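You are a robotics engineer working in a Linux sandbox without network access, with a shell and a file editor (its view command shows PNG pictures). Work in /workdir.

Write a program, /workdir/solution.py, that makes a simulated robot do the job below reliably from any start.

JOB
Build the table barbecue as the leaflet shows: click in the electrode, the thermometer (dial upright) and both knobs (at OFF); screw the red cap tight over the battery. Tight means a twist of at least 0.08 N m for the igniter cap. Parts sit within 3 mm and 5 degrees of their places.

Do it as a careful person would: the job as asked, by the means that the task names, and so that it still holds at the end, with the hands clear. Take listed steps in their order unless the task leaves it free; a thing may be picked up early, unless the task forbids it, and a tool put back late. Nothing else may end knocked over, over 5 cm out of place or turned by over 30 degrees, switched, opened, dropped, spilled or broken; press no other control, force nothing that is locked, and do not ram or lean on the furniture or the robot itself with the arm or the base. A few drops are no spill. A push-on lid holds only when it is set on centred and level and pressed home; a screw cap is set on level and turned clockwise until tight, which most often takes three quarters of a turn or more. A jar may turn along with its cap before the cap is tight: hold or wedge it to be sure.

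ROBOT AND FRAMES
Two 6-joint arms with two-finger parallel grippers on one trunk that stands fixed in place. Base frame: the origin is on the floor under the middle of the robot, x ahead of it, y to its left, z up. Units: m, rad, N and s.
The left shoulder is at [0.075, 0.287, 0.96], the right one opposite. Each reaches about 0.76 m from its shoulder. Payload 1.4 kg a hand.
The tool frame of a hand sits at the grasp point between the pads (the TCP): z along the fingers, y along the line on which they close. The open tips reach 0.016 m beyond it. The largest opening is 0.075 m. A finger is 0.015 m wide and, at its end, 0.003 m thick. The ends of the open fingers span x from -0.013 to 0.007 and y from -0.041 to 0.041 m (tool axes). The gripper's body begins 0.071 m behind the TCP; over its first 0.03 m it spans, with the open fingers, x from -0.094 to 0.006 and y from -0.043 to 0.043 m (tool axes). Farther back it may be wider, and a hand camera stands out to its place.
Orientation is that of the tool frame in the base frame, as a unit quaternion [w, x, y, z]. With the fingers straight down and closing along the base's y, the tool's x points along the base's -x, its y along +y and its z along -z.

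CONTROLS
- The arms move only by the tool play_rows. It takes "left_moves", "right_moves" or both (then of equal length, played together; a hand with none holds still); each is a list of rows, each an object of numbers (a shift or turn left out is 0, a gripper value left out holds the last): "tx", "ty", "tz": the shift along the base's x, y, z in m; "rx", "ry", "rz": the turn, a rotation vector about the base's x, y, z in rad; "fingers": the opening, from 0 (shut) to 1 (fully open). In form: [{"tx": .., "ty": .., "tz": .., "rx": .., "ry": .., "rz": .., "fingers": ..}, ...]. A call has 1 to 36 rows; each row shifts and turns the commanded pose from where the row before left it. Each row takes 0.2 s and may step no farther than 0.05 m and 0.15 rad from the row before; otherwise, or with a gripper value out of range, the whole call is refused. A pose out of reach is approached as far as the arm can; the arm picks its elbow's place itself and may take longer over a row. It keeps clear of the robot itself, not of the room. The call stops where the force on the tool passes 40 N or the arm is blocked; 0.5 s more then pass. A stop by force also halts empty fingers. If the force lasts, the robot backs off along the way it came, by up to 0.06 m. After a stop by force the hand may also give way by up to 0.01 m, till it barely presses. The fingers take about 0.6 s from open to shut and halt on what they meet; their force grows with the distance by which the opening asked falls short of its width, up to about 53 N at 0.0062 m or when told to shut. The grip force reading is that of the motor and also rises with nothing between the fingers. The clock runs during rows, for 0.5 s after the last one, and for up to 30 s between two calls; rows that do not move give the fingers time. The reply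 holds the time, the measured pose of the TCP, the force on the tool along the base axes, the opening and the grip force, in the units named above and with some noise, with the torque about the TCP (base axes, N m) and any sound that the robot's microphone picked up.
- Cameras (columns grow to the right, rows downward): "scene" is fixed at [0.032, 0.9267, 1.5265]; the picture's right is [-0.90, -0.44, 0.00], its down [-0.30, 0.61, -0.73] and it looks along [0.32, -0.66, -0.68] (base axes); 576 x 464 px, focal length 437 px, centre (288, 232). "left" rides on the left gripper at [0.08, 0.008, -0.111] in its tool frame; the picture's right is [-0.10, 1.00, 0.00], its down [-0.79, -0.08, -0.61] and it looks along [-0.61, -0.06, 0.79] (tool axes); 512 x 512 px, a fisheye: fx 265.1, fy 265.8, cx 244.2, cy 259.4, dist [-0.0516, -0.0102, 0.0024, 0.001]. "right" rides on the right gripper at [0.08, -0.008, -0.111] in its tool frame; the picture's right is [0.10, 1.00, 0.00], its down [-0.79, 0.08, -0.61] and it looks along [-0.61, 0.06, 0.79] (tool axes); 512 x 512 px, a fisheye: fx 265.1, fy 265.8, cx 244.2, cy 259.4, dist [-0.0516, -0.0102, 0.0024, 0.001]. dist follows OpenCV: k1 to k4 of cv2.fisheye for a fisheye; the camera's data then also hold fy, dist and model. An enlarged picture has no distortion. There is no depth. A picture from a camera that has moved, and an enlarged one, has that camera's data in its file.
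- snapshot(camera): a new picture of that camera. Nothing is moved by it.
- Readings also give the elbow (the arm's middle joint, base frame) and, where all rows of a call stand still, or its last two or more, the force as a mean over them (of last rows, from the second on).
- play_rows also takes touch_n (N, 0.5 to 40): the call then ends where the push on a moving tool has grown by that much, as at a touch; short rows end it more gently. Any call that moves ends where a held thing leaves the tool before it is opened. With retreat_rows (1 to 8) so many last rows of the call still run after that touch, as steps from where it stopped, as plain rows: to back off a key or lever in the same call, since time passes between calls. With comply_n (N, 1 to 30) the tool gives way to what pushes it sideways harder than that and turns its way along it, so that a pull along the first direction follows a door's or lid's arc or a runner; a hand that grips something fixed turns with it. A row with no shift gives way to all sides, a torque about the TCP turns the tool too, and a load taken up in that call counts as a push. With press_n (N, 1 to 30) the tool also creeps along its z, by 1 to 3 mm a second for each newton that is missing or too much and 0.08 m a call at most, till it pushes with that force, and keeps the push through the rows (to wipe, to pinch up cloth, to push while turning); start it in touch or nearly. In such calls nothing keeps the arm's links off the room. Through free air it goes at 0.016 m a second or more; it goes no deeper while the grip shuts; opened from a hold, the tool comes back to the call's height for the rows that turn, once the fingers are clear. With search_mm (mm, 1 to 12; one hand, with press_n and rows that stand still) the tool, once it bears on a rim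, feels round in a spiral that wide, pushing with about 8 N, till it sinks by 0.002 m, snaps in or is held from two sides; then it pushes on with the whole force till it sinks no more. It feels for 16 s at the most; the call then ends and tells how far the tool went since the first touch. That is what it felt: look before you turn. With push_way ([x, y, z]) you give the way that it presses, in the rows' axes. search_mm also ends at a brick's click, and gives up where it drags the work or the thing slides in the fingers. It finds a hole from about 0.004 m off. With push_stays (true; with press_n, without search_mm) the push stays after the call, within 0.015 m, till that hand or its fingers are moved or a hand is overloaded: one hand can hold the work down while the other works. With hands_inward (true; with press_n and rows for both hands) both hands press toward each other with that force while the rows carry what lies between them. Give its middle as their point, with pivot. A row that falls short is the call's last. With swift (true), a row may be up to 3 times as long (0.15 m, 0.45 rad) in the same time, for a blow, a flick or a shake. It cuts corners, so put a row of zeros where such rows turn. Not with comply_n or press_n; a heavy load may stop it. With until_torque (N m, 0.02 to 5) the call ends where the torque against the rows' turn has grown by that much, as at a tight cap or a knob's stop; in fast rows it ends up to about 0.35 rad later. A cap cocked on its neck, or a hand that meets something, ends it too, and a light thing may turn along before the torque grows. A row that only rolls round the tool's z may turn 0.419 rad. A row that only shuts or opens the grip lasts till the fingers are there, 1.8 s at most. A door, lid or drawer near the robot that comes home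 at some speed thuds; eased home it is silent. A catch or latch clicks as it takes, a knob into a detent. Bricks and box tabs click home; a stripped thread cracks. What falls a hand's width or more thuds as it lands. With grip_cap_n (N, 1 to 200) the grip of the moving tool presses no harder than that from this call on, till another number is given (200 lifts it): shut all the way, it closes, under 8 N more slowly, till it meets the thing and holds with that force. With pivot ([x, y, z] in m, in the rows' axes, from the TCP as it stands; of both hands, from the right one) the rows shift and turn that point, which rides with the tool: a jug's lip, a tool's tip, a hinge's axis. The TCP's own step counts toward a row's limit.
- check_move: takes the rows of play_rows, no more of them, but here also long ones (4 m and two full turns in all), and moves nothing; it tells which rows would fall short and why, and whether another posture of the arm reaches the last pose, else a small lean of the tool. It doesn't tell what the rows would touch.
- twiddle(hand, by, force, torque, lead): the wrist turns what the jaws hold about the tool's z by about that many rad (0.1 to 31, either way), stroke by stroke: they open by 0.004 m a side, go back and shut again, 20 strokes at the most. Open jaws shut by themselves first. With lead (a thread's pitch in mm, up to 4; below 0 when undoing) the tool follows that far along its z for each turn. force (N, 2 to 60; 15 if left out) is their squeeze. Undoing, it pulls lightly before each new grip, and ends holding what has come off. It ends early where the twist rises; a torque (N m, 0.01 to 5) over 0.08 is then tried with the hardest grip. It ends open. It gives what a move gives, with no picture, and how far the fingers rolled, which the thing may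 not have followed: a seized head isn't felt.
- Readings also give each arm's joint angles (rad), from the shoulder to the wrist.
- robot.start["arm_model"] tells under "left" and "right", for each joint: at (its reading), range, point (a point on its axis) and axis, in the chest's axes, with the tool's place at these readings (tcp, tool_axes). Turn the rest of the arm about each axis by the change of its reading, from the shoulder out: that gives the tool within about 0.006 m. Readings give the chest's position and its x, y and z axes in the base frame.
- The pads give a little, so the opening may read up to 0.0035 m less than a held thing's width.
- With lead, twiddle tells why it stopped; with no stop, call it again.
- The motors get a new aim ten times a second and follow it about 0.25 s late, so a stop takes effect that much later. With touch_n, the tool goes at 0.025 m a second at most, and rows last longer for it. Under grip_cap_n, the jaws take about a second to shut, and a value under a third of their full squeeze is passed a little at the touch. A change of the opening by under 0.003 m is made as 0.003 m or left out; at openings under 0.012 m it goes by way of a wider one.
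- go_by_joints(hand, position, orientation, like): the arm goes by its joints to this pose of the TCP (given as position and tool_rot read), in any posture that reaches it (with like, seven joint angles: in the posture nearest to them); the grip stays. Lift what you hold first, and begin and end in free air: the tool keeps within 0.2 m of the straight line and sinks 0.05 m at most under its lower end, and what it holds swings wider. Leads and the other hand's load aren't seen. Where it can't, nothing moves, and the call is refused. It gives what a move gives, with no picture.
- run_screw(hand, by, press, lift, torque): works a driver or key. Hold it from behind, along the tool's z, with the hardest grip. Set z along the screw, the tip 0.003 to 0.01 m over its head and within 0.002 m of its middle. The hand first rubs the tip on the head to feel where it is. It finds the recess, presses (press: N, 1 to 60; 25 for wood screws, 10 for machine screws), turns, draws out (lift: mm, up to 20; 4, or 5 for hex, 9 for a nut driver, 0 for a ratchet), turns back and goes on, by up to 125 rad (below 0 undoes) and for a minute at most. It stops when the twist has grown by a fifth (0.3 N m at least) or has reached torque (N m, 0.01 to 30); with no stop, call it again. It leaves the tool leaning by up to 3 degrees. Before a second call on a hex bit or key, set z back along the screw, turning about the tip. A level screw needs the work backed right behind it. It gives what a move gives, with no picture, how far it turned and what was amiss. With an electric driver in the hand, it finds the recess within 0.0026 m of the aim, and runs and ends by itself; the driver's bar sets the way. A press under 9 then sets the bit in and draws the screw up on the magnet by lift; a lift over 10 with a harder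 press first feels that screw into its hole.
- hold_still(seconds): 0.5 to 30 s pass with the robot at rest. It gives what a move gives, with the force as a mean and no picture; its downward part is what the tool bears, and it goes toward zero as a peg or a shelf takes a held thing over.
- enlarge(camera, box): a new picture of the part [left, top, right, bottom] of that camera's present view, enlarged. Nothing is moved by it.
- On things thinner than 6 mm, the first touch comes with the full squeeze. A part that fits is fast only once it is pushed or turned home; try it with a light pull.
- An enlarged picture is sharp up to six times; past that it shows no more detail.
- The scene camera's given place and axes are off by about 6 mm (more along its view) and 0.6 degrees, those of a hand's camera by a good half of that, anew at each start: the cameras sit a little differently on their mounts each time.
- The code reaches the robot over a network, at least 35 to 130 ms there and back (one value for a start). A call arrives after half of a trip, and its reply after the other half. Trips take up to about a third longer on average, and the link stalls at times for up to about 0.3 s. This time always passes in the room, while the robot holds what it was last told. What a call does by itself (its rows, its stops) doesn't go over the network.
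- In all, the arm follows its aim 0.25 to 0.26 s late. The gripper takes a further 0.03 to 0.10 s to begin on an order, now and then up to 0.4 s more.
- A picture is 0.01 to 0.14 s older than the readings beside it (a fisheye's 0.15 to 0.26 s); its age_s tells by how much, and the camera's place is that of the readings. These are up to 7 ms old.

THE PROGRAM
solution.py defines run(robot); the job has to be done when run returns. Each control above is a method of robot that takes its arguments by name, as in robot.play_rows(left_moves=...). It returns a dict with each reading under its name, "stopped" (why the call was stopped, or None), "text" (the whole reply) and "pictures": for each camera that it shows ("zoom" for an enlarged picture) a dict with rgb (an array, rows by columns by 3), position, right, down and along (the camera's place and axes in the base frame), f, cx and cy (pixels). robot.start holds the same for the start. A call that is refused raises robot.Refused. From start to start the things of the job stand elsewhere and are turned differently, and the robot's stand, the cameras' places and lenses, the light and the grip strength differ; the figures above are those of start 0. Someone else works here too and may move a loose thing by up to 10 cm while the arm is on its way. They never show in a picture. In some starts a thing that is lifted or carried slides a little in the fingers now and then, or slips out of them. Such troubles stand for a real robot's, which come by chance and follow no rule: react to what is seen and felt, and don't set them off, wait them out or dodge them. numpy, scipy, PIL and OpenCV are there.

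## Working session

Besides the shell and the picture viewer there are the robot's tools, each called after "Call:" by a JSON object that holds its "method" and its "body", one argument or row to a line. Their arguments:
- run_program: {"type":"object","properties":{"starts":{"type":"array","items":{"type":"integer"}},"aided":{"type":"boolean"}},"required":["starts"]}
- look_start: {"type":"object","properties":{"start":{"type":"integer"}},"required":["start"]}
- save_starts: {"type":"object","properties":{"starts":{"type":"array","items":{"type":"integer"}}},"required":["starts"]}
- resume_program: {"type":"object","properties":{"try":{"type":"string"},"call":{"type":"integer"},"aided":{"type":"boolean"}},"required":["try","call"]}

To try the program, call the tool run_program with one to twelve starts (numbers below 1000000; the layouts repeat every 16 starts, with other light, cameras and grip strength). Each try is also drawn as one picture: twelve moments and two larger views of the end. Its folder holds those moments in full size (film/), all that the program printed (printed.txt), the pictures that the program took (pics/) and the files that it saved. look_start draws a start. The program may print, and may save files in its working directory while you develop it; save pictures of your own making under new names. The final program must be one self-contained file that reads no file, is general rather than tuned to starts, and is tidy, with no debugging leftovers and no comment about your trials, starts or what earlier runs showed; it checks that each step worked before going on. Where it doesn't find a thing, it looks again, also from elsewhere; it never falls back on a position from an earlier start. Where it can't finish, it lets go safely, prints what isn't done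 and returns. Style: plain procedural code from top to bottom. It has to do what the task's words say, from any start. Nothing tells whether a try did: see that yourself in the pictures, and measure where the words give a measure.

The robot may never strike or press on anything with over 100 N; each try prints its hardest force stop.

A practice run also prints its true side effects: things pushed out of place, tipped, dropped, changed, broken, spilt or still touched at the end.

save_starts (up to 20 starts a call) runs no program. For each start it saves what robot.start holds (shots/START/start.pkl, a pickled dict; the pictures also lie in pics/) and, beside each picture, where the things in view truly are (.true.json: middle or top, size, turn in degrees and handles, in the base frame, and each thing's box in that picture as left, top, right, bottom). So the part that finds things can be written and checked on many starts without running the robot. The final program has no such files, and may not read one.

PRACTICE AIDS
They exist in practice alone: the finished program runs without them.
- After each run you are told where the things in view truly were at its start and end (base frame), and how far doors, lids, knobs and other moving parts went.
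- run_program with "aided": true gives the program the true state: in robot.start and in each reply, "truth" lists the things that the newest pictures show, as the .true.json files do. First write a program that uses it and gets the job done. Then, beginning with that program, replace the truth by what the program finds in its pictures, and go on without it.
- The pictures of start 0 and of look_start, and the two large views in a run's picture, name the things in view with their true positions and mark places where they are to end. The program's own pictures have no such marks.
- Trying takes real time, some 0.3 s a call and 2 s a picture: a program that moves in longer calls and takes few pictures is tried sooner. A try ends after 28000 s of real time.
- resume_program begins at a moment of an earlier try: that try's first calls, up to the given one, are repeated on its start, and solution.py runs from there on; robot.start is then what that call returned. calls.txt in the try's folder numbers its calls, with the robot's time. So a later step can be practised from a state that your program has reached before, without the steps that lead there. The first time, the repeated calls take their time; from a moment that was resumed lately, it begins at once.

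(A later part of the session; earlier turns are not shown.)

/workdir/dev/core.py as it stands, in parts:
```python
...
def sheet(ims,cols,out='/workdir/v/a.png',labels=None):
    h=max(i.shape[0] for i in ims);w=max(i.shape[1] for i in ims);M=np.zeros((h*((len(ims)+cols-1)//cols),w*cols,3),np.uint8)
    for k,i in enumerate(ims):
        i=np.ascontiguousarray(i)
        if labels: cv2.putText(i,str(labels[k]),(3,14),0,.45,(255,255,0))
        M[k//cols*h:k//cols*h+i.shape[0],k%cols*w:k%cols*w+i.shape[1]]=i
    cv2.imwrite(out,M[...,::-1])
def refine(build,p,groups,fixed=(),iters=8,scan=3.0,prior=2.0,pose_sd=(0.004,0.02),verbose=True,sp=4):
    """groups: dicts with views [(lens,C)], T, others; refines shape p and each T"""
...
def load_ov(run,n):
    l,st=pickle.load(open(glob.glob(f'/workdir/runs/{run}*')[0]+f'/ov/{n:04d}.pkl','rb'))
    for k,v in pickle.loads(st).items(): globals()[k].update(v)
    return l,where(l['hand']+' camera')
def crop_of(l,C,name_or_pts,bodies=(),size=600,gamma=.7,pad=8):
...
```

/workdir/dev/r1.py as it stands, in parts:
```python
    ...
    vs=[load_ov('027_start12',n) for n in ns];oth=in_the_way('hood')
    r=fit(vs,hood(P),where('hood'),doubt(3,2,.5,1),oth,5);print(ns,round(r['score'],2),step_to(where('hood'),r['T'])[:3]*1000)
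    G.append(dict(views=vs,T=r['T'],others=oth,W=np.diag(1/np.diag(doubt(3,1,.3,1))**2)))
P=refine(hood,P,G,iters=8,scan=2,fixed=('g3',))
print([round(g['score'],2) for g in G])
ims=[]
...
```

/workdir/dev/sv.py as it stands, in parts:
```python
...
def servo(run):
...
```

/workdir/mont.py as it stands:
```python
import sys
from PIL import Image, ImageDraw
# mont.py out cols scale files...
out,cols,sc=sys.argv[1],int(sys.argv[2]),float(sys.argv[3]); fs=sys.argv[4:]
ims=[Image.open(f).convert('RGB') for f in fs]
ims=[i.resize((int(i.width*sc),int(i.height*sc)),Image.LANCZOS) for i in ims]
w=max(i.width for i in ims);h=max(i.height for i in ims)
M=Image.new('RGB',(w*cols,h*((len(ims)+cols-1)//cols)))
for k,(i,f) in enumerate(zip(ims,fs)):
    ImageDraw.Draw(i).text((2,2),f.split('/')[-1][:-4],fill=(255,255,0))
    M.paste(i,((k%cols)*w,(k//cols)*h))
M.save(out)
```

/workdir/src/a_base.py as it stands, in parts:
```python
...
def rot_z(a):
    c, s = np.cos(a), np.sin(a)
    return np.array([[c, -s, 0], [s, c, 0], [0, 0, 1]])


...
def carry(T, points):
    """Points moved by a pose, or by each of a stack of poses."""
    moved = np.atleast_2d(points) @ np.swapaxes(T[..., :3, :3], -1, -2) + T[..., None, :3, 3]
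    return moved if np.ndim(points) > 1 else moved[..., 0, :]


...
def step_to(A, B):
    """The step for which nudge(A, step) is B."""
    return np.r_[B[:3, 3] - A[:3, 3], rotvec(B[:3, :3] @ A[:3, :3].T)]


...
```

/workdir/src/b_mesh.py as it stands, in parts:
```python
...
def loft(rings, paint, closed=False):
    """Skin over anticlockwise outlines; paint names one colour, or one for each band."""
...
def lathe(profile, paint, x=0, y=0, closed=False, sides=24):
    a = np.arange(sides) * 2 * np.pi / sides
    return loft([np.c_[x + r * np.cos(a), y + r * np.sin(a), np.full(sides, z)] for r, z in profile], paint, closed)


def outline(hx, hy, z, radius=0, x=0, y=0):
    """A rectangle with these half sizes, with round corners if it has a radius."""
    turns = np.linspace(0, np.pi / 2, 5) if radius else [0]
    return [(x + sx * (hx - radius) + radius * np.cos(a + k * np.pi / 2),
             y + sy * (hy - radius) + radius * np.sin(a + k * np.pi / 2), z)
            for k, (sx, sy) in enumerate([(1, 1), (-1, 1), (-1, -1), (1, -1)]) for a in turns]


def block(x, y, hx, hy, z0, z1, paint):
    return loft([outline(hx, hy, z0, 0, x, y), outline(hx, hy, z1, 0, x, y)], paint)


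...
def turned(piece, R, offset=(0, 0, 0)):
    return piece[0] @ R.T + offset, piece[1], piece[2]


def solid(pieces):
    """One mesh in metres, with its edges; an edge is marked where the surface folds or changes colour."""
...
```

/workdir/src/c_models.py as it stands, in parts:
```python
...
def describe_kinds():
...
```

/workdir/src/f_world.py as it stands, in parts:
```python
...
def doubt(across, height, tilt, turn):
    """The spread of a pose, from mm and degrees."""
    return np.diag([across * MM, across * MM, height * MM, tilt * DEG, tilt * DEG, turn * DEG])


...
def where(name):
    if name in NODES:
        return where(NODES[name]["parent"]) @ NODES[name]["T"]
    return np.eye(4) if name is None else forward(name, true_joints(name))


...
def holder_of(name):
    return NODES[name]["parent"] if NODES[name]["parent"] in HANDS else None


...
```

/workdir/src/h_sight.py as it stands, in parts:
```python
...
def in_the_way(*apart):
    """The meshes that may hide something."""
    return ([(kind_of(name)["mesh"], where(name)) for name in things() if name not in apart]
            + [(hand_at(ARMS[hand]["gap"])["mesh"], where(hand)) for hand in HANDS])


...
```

View /workdir/v/a.png

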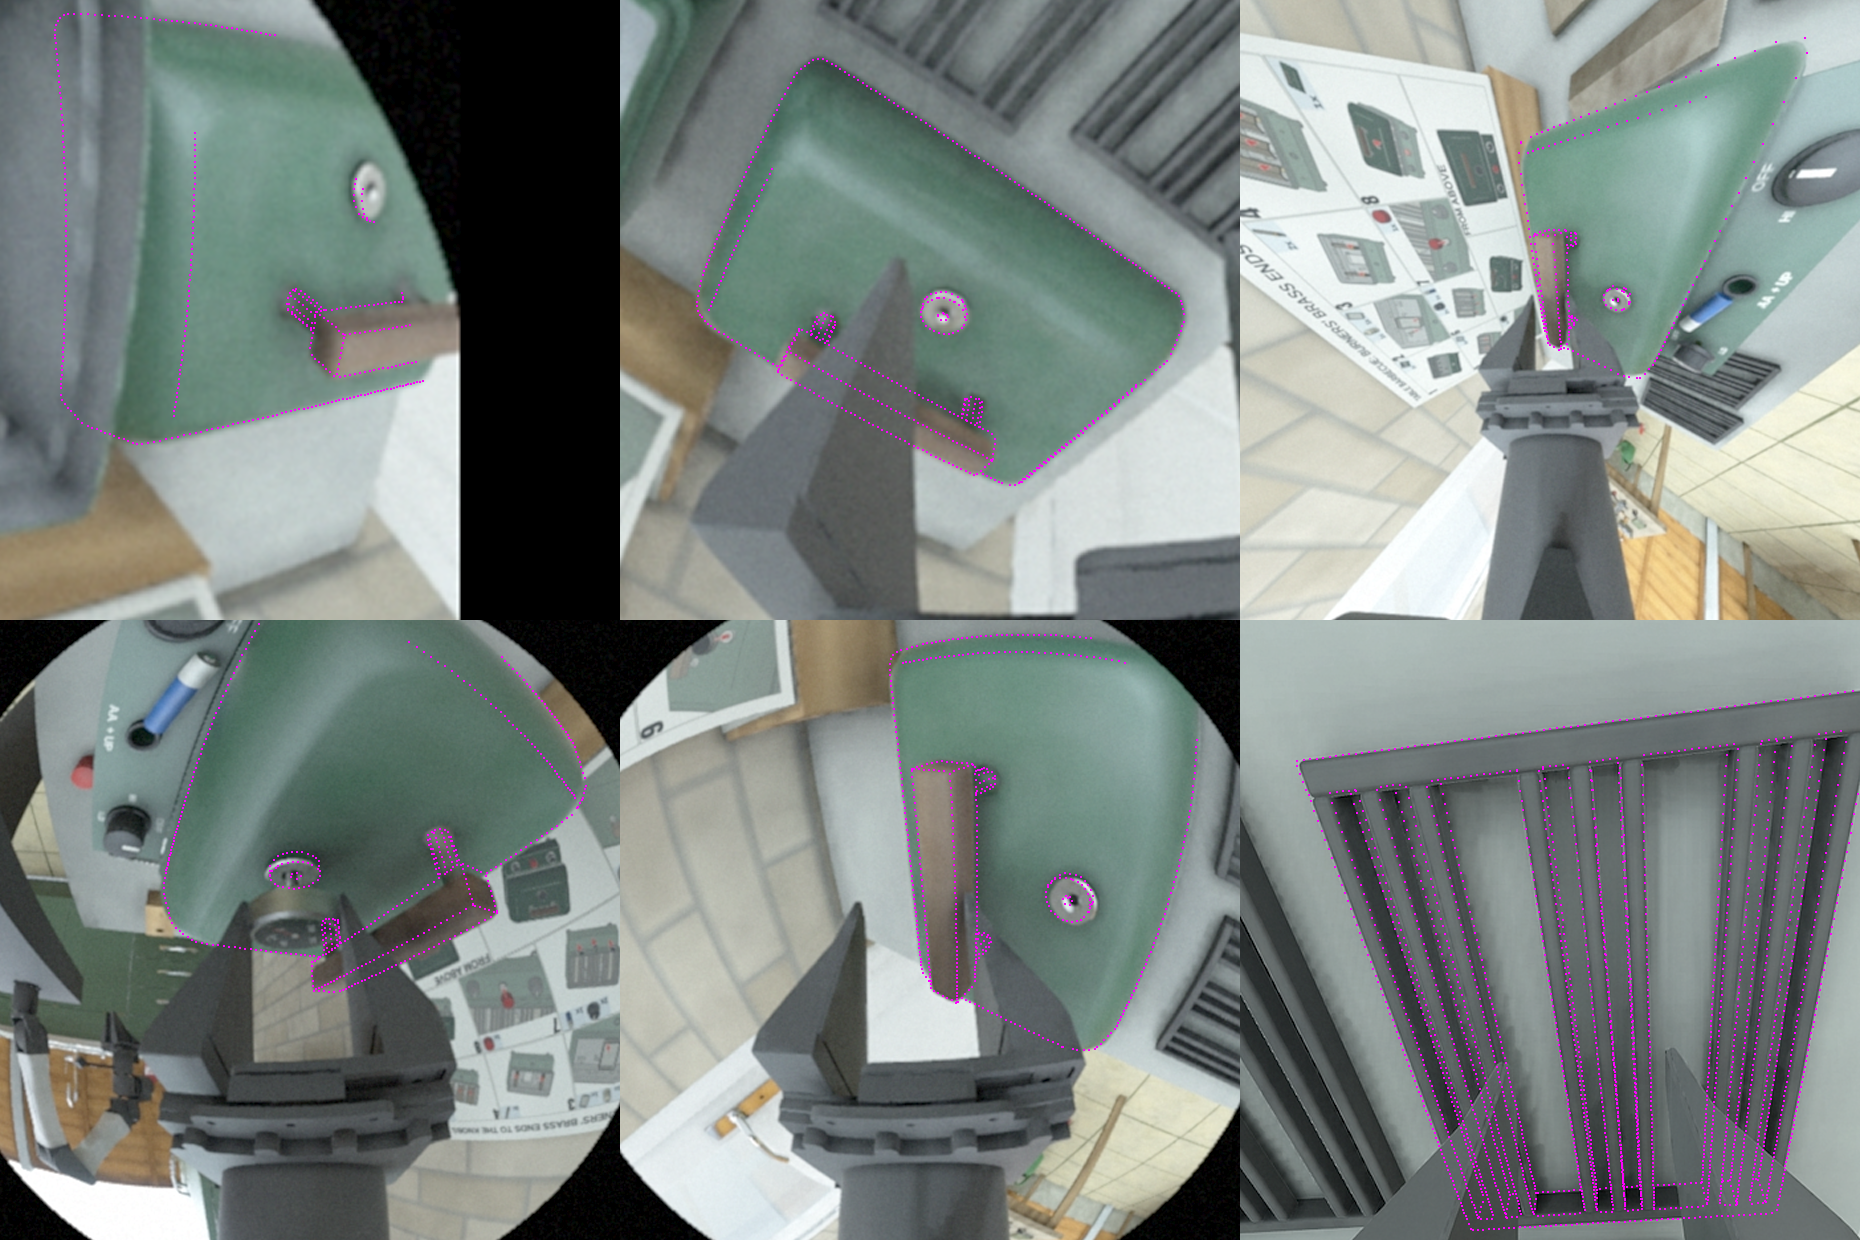

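```bash
cd /workdir && rm v/a.png; sed -i "s/hr=3,/hr=2,/; s/fixed=('g3',)/fixed=('g3','hr')/" dev/r1.py && python dev/r1.py | tail -4 && python mont.py v/a.png 1 0.7 v/a.png
```

```text
(284,) 0.46 [-3.4415  2.573   0.2279]
0 0.665 0.54 2.14 | 1 0.677 0.5 2.15 | 2 0.582 0.42 2.19 | 3 0.573 0.41 0.47 | 4 0.572 0.41 0.26 | 5 0.574 0.48 0.37 | 6 0.574 0.41 0.16 | 7 0.574 0.43 0.23 | 
dict(x0=135.58,y0=89.39,r0=11.14,dr=8.9,ky=0.96,i1=0.29,i2=5.09,i3=12,i4=17.9,i5=22.46,top=63.33,gr=12.3,g1=67.69,gr2=11.52,g2=68.78,cs=5.01,hole=2.77,g3=66.5,gy=-38.04,hw=9.9,hh=7.44,hr=2,hy=12.03,hz=98.45,hl=60.99,pr=6.33,px=47.29)
[np.float64(0.59), np.float64(0.59), np.float64(0.61), np.float64(0.61), np.float64(0.6), np.float64(0.63), np.float64(0.57), np.float64(0.59), np.float64(0.57), np.float64(0.62), np.float64(0.64), np.float64(0.61), np.float64(0.58), np.float64(0.59), np.float64(0.63), np.float64(0.56), np.float64(0.56), np.float64(0.59), np.float64(0.61), np.float64(0.56), np.float64(0.56), np.float64(0.52), np.float64(0.52), np.float64(0.53), np.float64(0.54), np.float64(0.54), np.float64(0.52), np.float64(0.43)]
```

View /workdir/v/a.png

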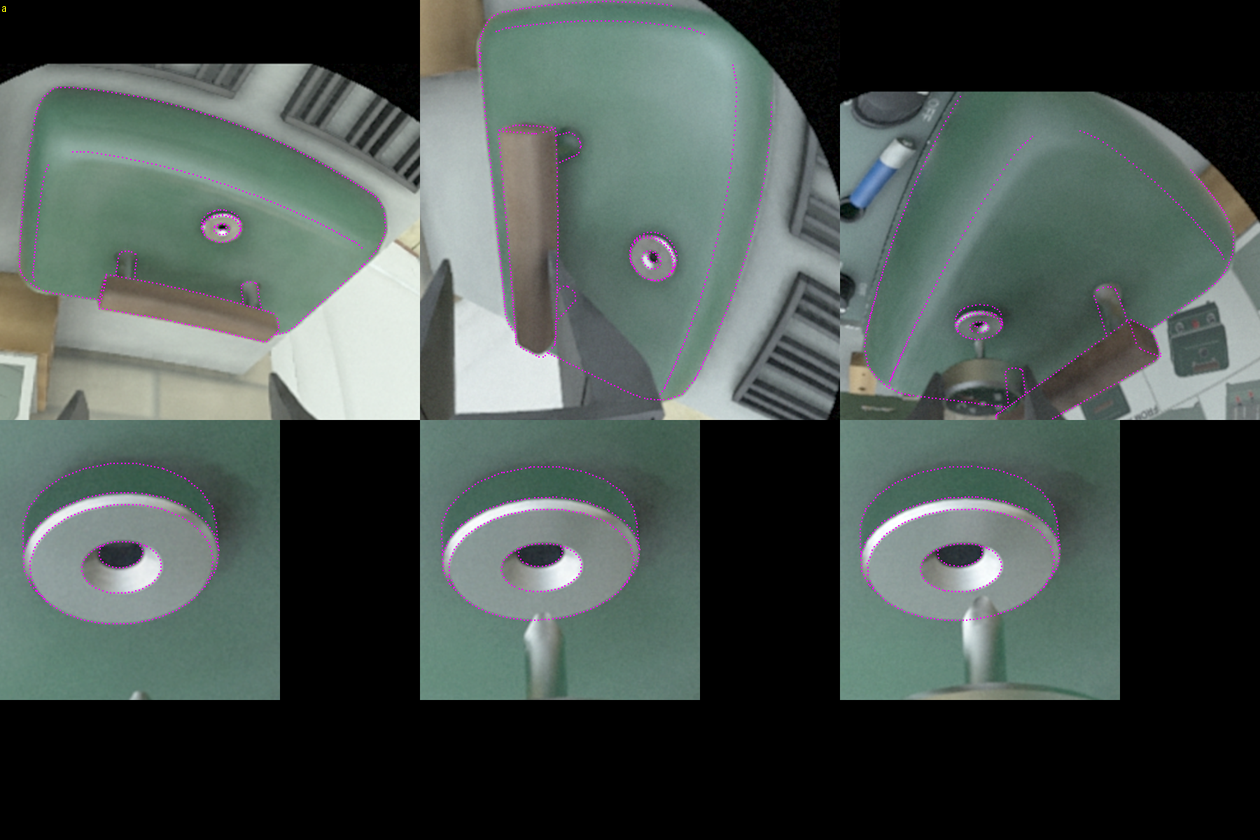

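```bash
cd /workdir && python - <<'E'
s=open('dev/r1.py').read()
i=s.index("    dome=");j=s.index("    g=lathe")
s=s[:i]+"""    dome=loft([outline(p['x0']-p['I']*(1-np.cos(t)**p['a']),p['y0']-p['J']*(1-np.cos(t)**p['a']),p['top']*np.sin(t)**p['b'],p['r0']+p['dr']*t) for t in np.radians([0,15,30,45,60,72,82,89.9])],'green')
"""+s[j:]
i=s.index("P=dict(");j=s.index("G=[]")
s=s[:i]+"P=dict(x0=135.5,y0=89.4,r0=11,dr=5,I=32,J=31,a=.8,b=.9,top=63.33,gr=12.3,g1=67.69,gr2=11.52,g2=68.78,cs=5.01,hole=2.77,g3=66.5,gy=-38.04,hw=9.9,hh=7.44,hr=2,hy=12.03,hz=98.45,hl=60.99,pr=6,px=48)\n"+s[j:]
s=s.replace("fixed=('g3','hr')","fixed=('g3','hr','a','b')").replace("print([round(g['score'],2) for g in G])","print(np.round([g['score'] for g in G],2))").replace(";print(ns,round(r['score'],2),step_to(where('hood'),r['T'])[:3]*1000)","")
open('dev/r1.py','w').write(s)
E
cat > dev/r2.py <<'E'
exec(open('/workdir/dev/core.py').read())
describe_kinds()
def groups(run,name,ns,mesh):
    G=[]
    for n in ns:
        try: l,C=load_ov(run,n)
        except Exception: continue
        if 'dist' in l: continue
        oth=in_the_way(name);r=fit([(l,C)],mesh,where(name),doubt(1,1,1,3),oth,5)
        G.append(dict(views=[(l,C)],T=r['T'],others=oth,W=np.diag(1/np.diag(doubt(1,1,1 if holder_of(name) else .2,3))**2)))
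    return G
def show(G,build,P,k): return [crop_of(*g['views'][0],carry(g['T'],build(P)['points']),[(build(P),g['T'])],450) for g in G[::max(1,len(G)//k)][:k]]
def knob(p): return solid([lathe([(p['r0'],0),(p['r0'],p['z1']),(p['r2'],p['z2']),(p['r3'],p['z3'])],'black',sides=32),block(0,p['my'],p['mw'],p['ml'],p['mz']-.05,p['mz'],'white')])
def therm(p):
    arc=[(r*np.cos(a),r*np.sin(a)) for r,way in((p['a1'],1),(p['a2'],-1)) for a in np.linspace(p['t0']/15,p['t1']/15,4)[::way]]
    return solid([lathe([(.5,p['z0']),(p['sr'],p['z1']),(p['sr'],p['z2'])],'steel',sides=16),lathe([(20,p['z2']),(20,p['z3']),(p['r4'],36),(p['r5'],36),(p['r5']-.01,36)],['steel','steel','steel','black'],sides=32),
      turned(block(p['nm'],0,p['nl'],p['nw'],p['nz']-.05,p['nz'],'red'),rot_z(p['na']/10)),lathe([(p['hub'],p['hz']-.05),(p['hub'],p['hz'])],'white',sides=12),loft([[(x,y,z) for x,y in arc] for z in(p['az']-.05,p['az'])],'lime')])
def batt(p): return solid([lathe([(7,0),(7,p['z1']),(7,p['z2'])],['blue','steel'],sides=24),lathe([(p['r'],p['z2']),(p['r'],p['z3'])],'steel',sides=16)])
if __name__=='__main__':
    ims=[]
    P=dict(r0=18,z1=3.5,r2=14.8,z2=5.5,r3=15,z3=23.2,my=7.1,mw=1.6,ml=6.2,mz=24.2)
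    G=groups('027_start12','knob 1',range(26,74),knob(P))+groups('027_start12','knob 2',range(86,133),knob(P));P=refine(knob,P,G,('r0',),6,.8);ims+=show(G,knob,P,4)
    P=dict(z0=0,z1=3,sr=2.2,z2=24.2,z3=34.2,r4=18.4,r5=17,nm=7.6,nl=6.1,nw=.55,nz=36.3,na=-24,hub=1.55,hz=36.4,a1=16.1,a2=13.9,t0=12.15,t1=23.25,az=36.15)
    G=groups('027_start12','thermometer',range(233,286),therm(P));P=refine(therm,P,G,('na',),6,.8);ims+=show(G,therm,P,4)
    P=dict(z1=33.6,z2=48.6,r=2.7,z3=50)
    G=groups('027_start12','battery',range(135,172),batt(P));P=refine(batt,P,G,(),6,.8);ims+=show(G,batt,P,4)
    sheet(ims,4,'/workdir/v/b.png')
E
rm -f v/a.png v/b.png; python dev/r1.py > /tmp/o1 & python dev/r2.py; wait; cat /tmp/o1
```

```text
0 0.675 0.43 1.19 | 1 0.702 0.47 0.18 | 2 0.703 0.46 0.13 | 3 0.703 0.46 0.07 | 4 0.704 0.46 0.15 | 5 0.704 0.47 0.19 | 
dict(r0=18,z1=4.55,r2=14.57,z2=5.48,r3=14.99,z3=21.87,my=6.99,mw=1.79,ml=6.12,mz=23.68)
0 0.666 0.59 0.77 | 1 0.674 0.6 0.32 | 2 0.68 0.61 0.1 | 3 0.681 0.61 0.03 | 4 0.681 0.62 0.05 | 5 0.681 0.62 0.02 | 
dict(z0=-0.98,z1=3.23,sr=2.55,z2=24.25,z3=34.25,r4=18.58,r5=16.89,nm=7.59,nl=6.1,nw=0.61,nz=36.1,na=-24,hub=1.51,hz=36.11,a1=16.17,a2=13.86,t0=11.84,t1=22.3,az=36.05)
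0 0.835 0.75 0.45 | 1 0.839 0.75 0.19 | 2 0.834 0.76 0.07 | 3 0.829 0.76 0.04 | 4 0.842 0.76 0.07 | 5 0.829 0.77 0.04 | 
dict(z1=33.13,z2=47.81,r=2.71,z3=49.44)
19
0 0.662 0.51 2.63 | 1 0.67 0.51 1.25 | 2 0.672 0.51 0.94 | 3 0.673 0.53 0.64 | 4 0.672 0.54 0.47 | 5 0.673 0.55 0.42 | 6 0.675 0.56 0.43 | 7 0.674 0.55 0.35 | 
dict(x0=134.48,y0=89.14,r0=9,dr=12.13,I=34.13,J=34.78,a=0.8,b=0.9,top=63.38,gr=12.2,g1=67.72,gr2=11.42,g2=68.79,cs=4.97,hole=2.78,g3=66.5,gy=-37.98,hw=9.81,hh=7.55,hr=2,hy=12.55,hz=97.77,hl=60.22,pr=5.01,px=47.87)
[0.68 0.68 0.76 0.71 0.65 0.71 0.66 0.72 0.66 0.77 0.7  0.77 0.67 0.75 0.7  0.67 0.61 0.66 0.72 0.62 0.63 0.57 0.63 0.68 0.67 0.66 0.61 0.55]
```

View /workdir/v/b.png

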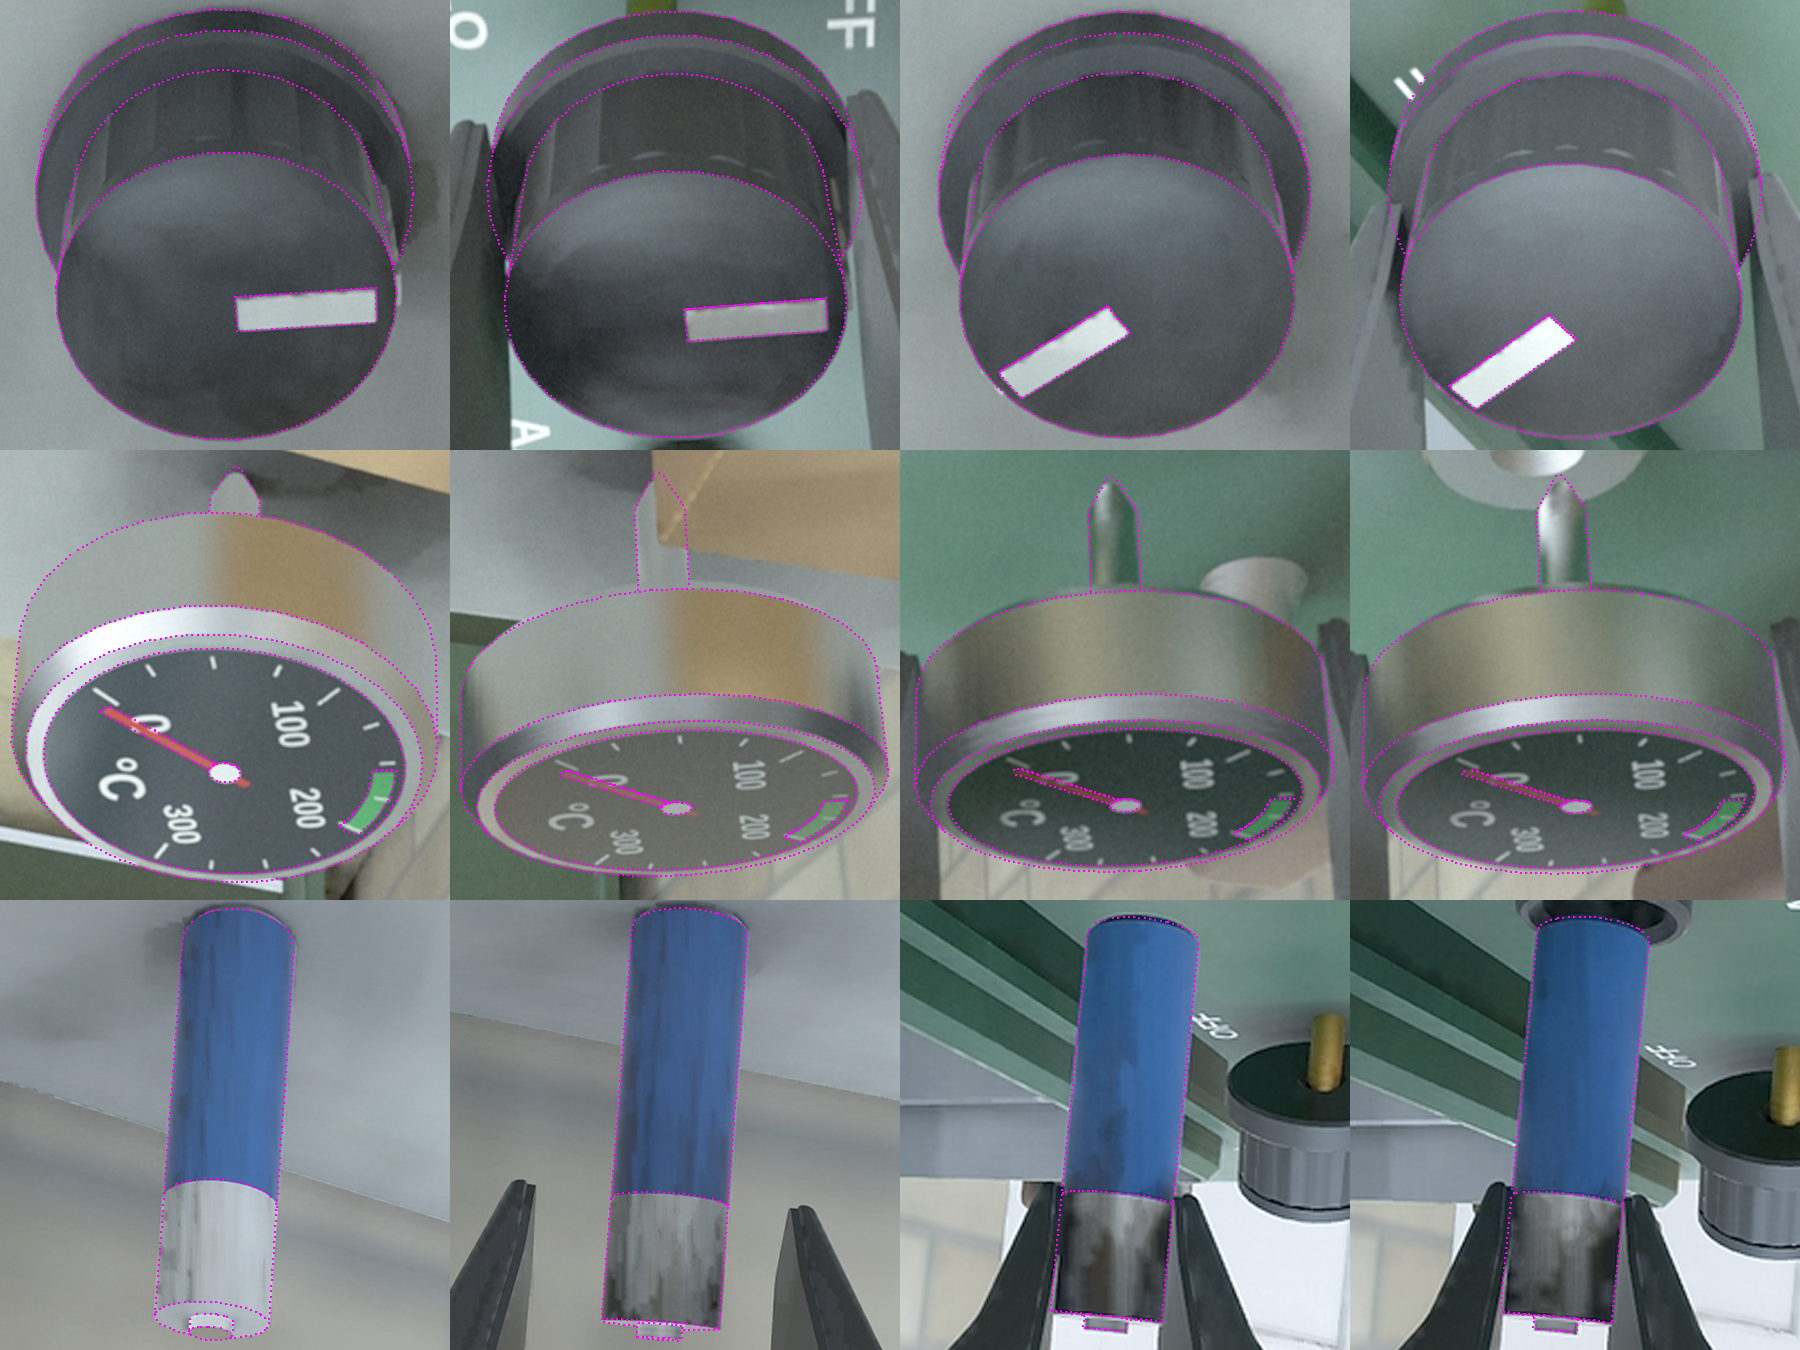

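```bash
cd /workdir && cat > /tmp/a.py <<'E'
__name__='x';exec(open('/workdir/dev/sv.py').read())
for run in('027_start12','027_start6'):
    O=servo(run)
    for h in HANDS:
        o=[x for x in O if x['h']==h and not x['stop'] and 'press_n' not in x['k']]
        print(run,h,len(o))
        for lo,hi in((.35,1.5),(1.5,8),(8,300)):
            row=[]
            for j in range(6):
                p=[x['d'][j] for x in o if lo<x['dq'][j]<hi];m=[x['d'][j] for x in o if lo<-x['dq'][j]<hi]
                row.append(f'{(np.median(p)-np.median(m))/2:5.2f}±{(np.std(p)+np.std(m))/2:.2f}[{(np.median(p)+np.median(m))/2:5.2f}]' if len(p)>1 and len(m)>1 else ' '*17)
            print('  ',lo,*row)
print(O[50]['r']['text'][:900])
E
python /tmp/a.py
```

```text
027_start12 left 135
   0.35  0.07±0.26[-0.33]  0.29±0.42[-0.62]  0.09±1.13[ 0.19] -0.08±1.31[-0.44]  0.47±0.94[-0.79]  0.61±0.26[-0.15]
   1.5                    0.01±0.66[-0.50]  0.03±1.18[ 0.06]  0.38±1.29[ 0.08]  0.90±0.38[-0.08]  0.71±0.19[-0.32]
   8  0.07±0.25[-0.15]  0.19±0.37[-0.46]  0.37±1.34[ 0.17]  0.35±1.19[-0.13]                    0.61±0.44[-0.07]
027_start12 right 49
   0.35                    0.40±0.17[-0.02] -0.07±0.27[-0.39]  0.68±0.27[ 0.46]                                    
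   1.5                   -0.02±0.10[-0.03]  0.04±0.33[-0.45]  0.36±0.64[ 0.18]  0.16±0.29[-0.37]  0.28±0.08[-0.04]
   8  0.03±0.12[-0.04]  0.26±0.13[ 0.01]  0.14±0.34[-0.14]  0.77±0.16[ 0.20]  0.47±0.21[-0.08]  0.49±0.12[-0.09]
027_start6 left 112
   0.35                    0.28±0.21[-0.10]  0.23±0.33[-0.00]  1.12±1.91[ 0.93]  0.09±0.35[ 0.06]                  
   1.5                    0.25±0.22[-0.08]  0.24±0.27[ 0.00]  0.48±0.89[-0.00]  0.21±0.21[ 0.14]                  
   8  0.02±0.16[-0.06]  0.19±0.30[-0.12]  0.12±0.52[ 0.09]  0.42±0.47[-0.06]  0.62±0.33[ 0.13]  0.46±0.39[-0.02]
027_start6 right 10
   0.35                                                                                                            
   1.5                                                                                                            
   8 -0.14±0.19[ 0.02]  0.28±0.19[-0.01]  0.18±0.25[-0.13]  0.64±0.06[-0.02]  0.43±0.18[-0.04]  0.30±0.22[ 0.01]
time_s: 104.6
left_position: [0.439, 0.2507, 0.8435]
left_tool_rot: [0.015, 0.01, 1.0, -0.008]
left_force: [1.5, -0.4, -1.5]
left_wrist_torque: [-0.01, 0.0, -0.02]
left_finger_gap: 0.0496
left_gripper_force: 26.9
left_joint angles: [0.113, 0.656, 0.0, 1.496, 0.96, 1.559, 0.093]
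left_elbow: [0.2401, 0.2801, 1.169]
right_position: [0.2342, -0.4769, 0.8755]
right_tool_rot: [-0.031, 0.365, 0.931, 0.013]
right_force: [0.1, 0.0, -0.1]
right_wrist_torque: [0.04, -0.03, -0.01]
right_finger_gap: 0.075
right_gripper_force: 0.0
right_joint angles: [-0.785, 0.225, 0.0, 2.016, 0.969, 1.573, -0.038]
right_elbow: [0.1159, -0.356, 1.217]
left joints allow a turn about the tool's z of: [2.094, -1.92]
chest position: [0.0001, 0.0001, 0.9602]
chest axes: [[1.0, 0.0, 0.0], [0.0, 1.0, 0.0], [0.0, 0.0, 1.0]]
```

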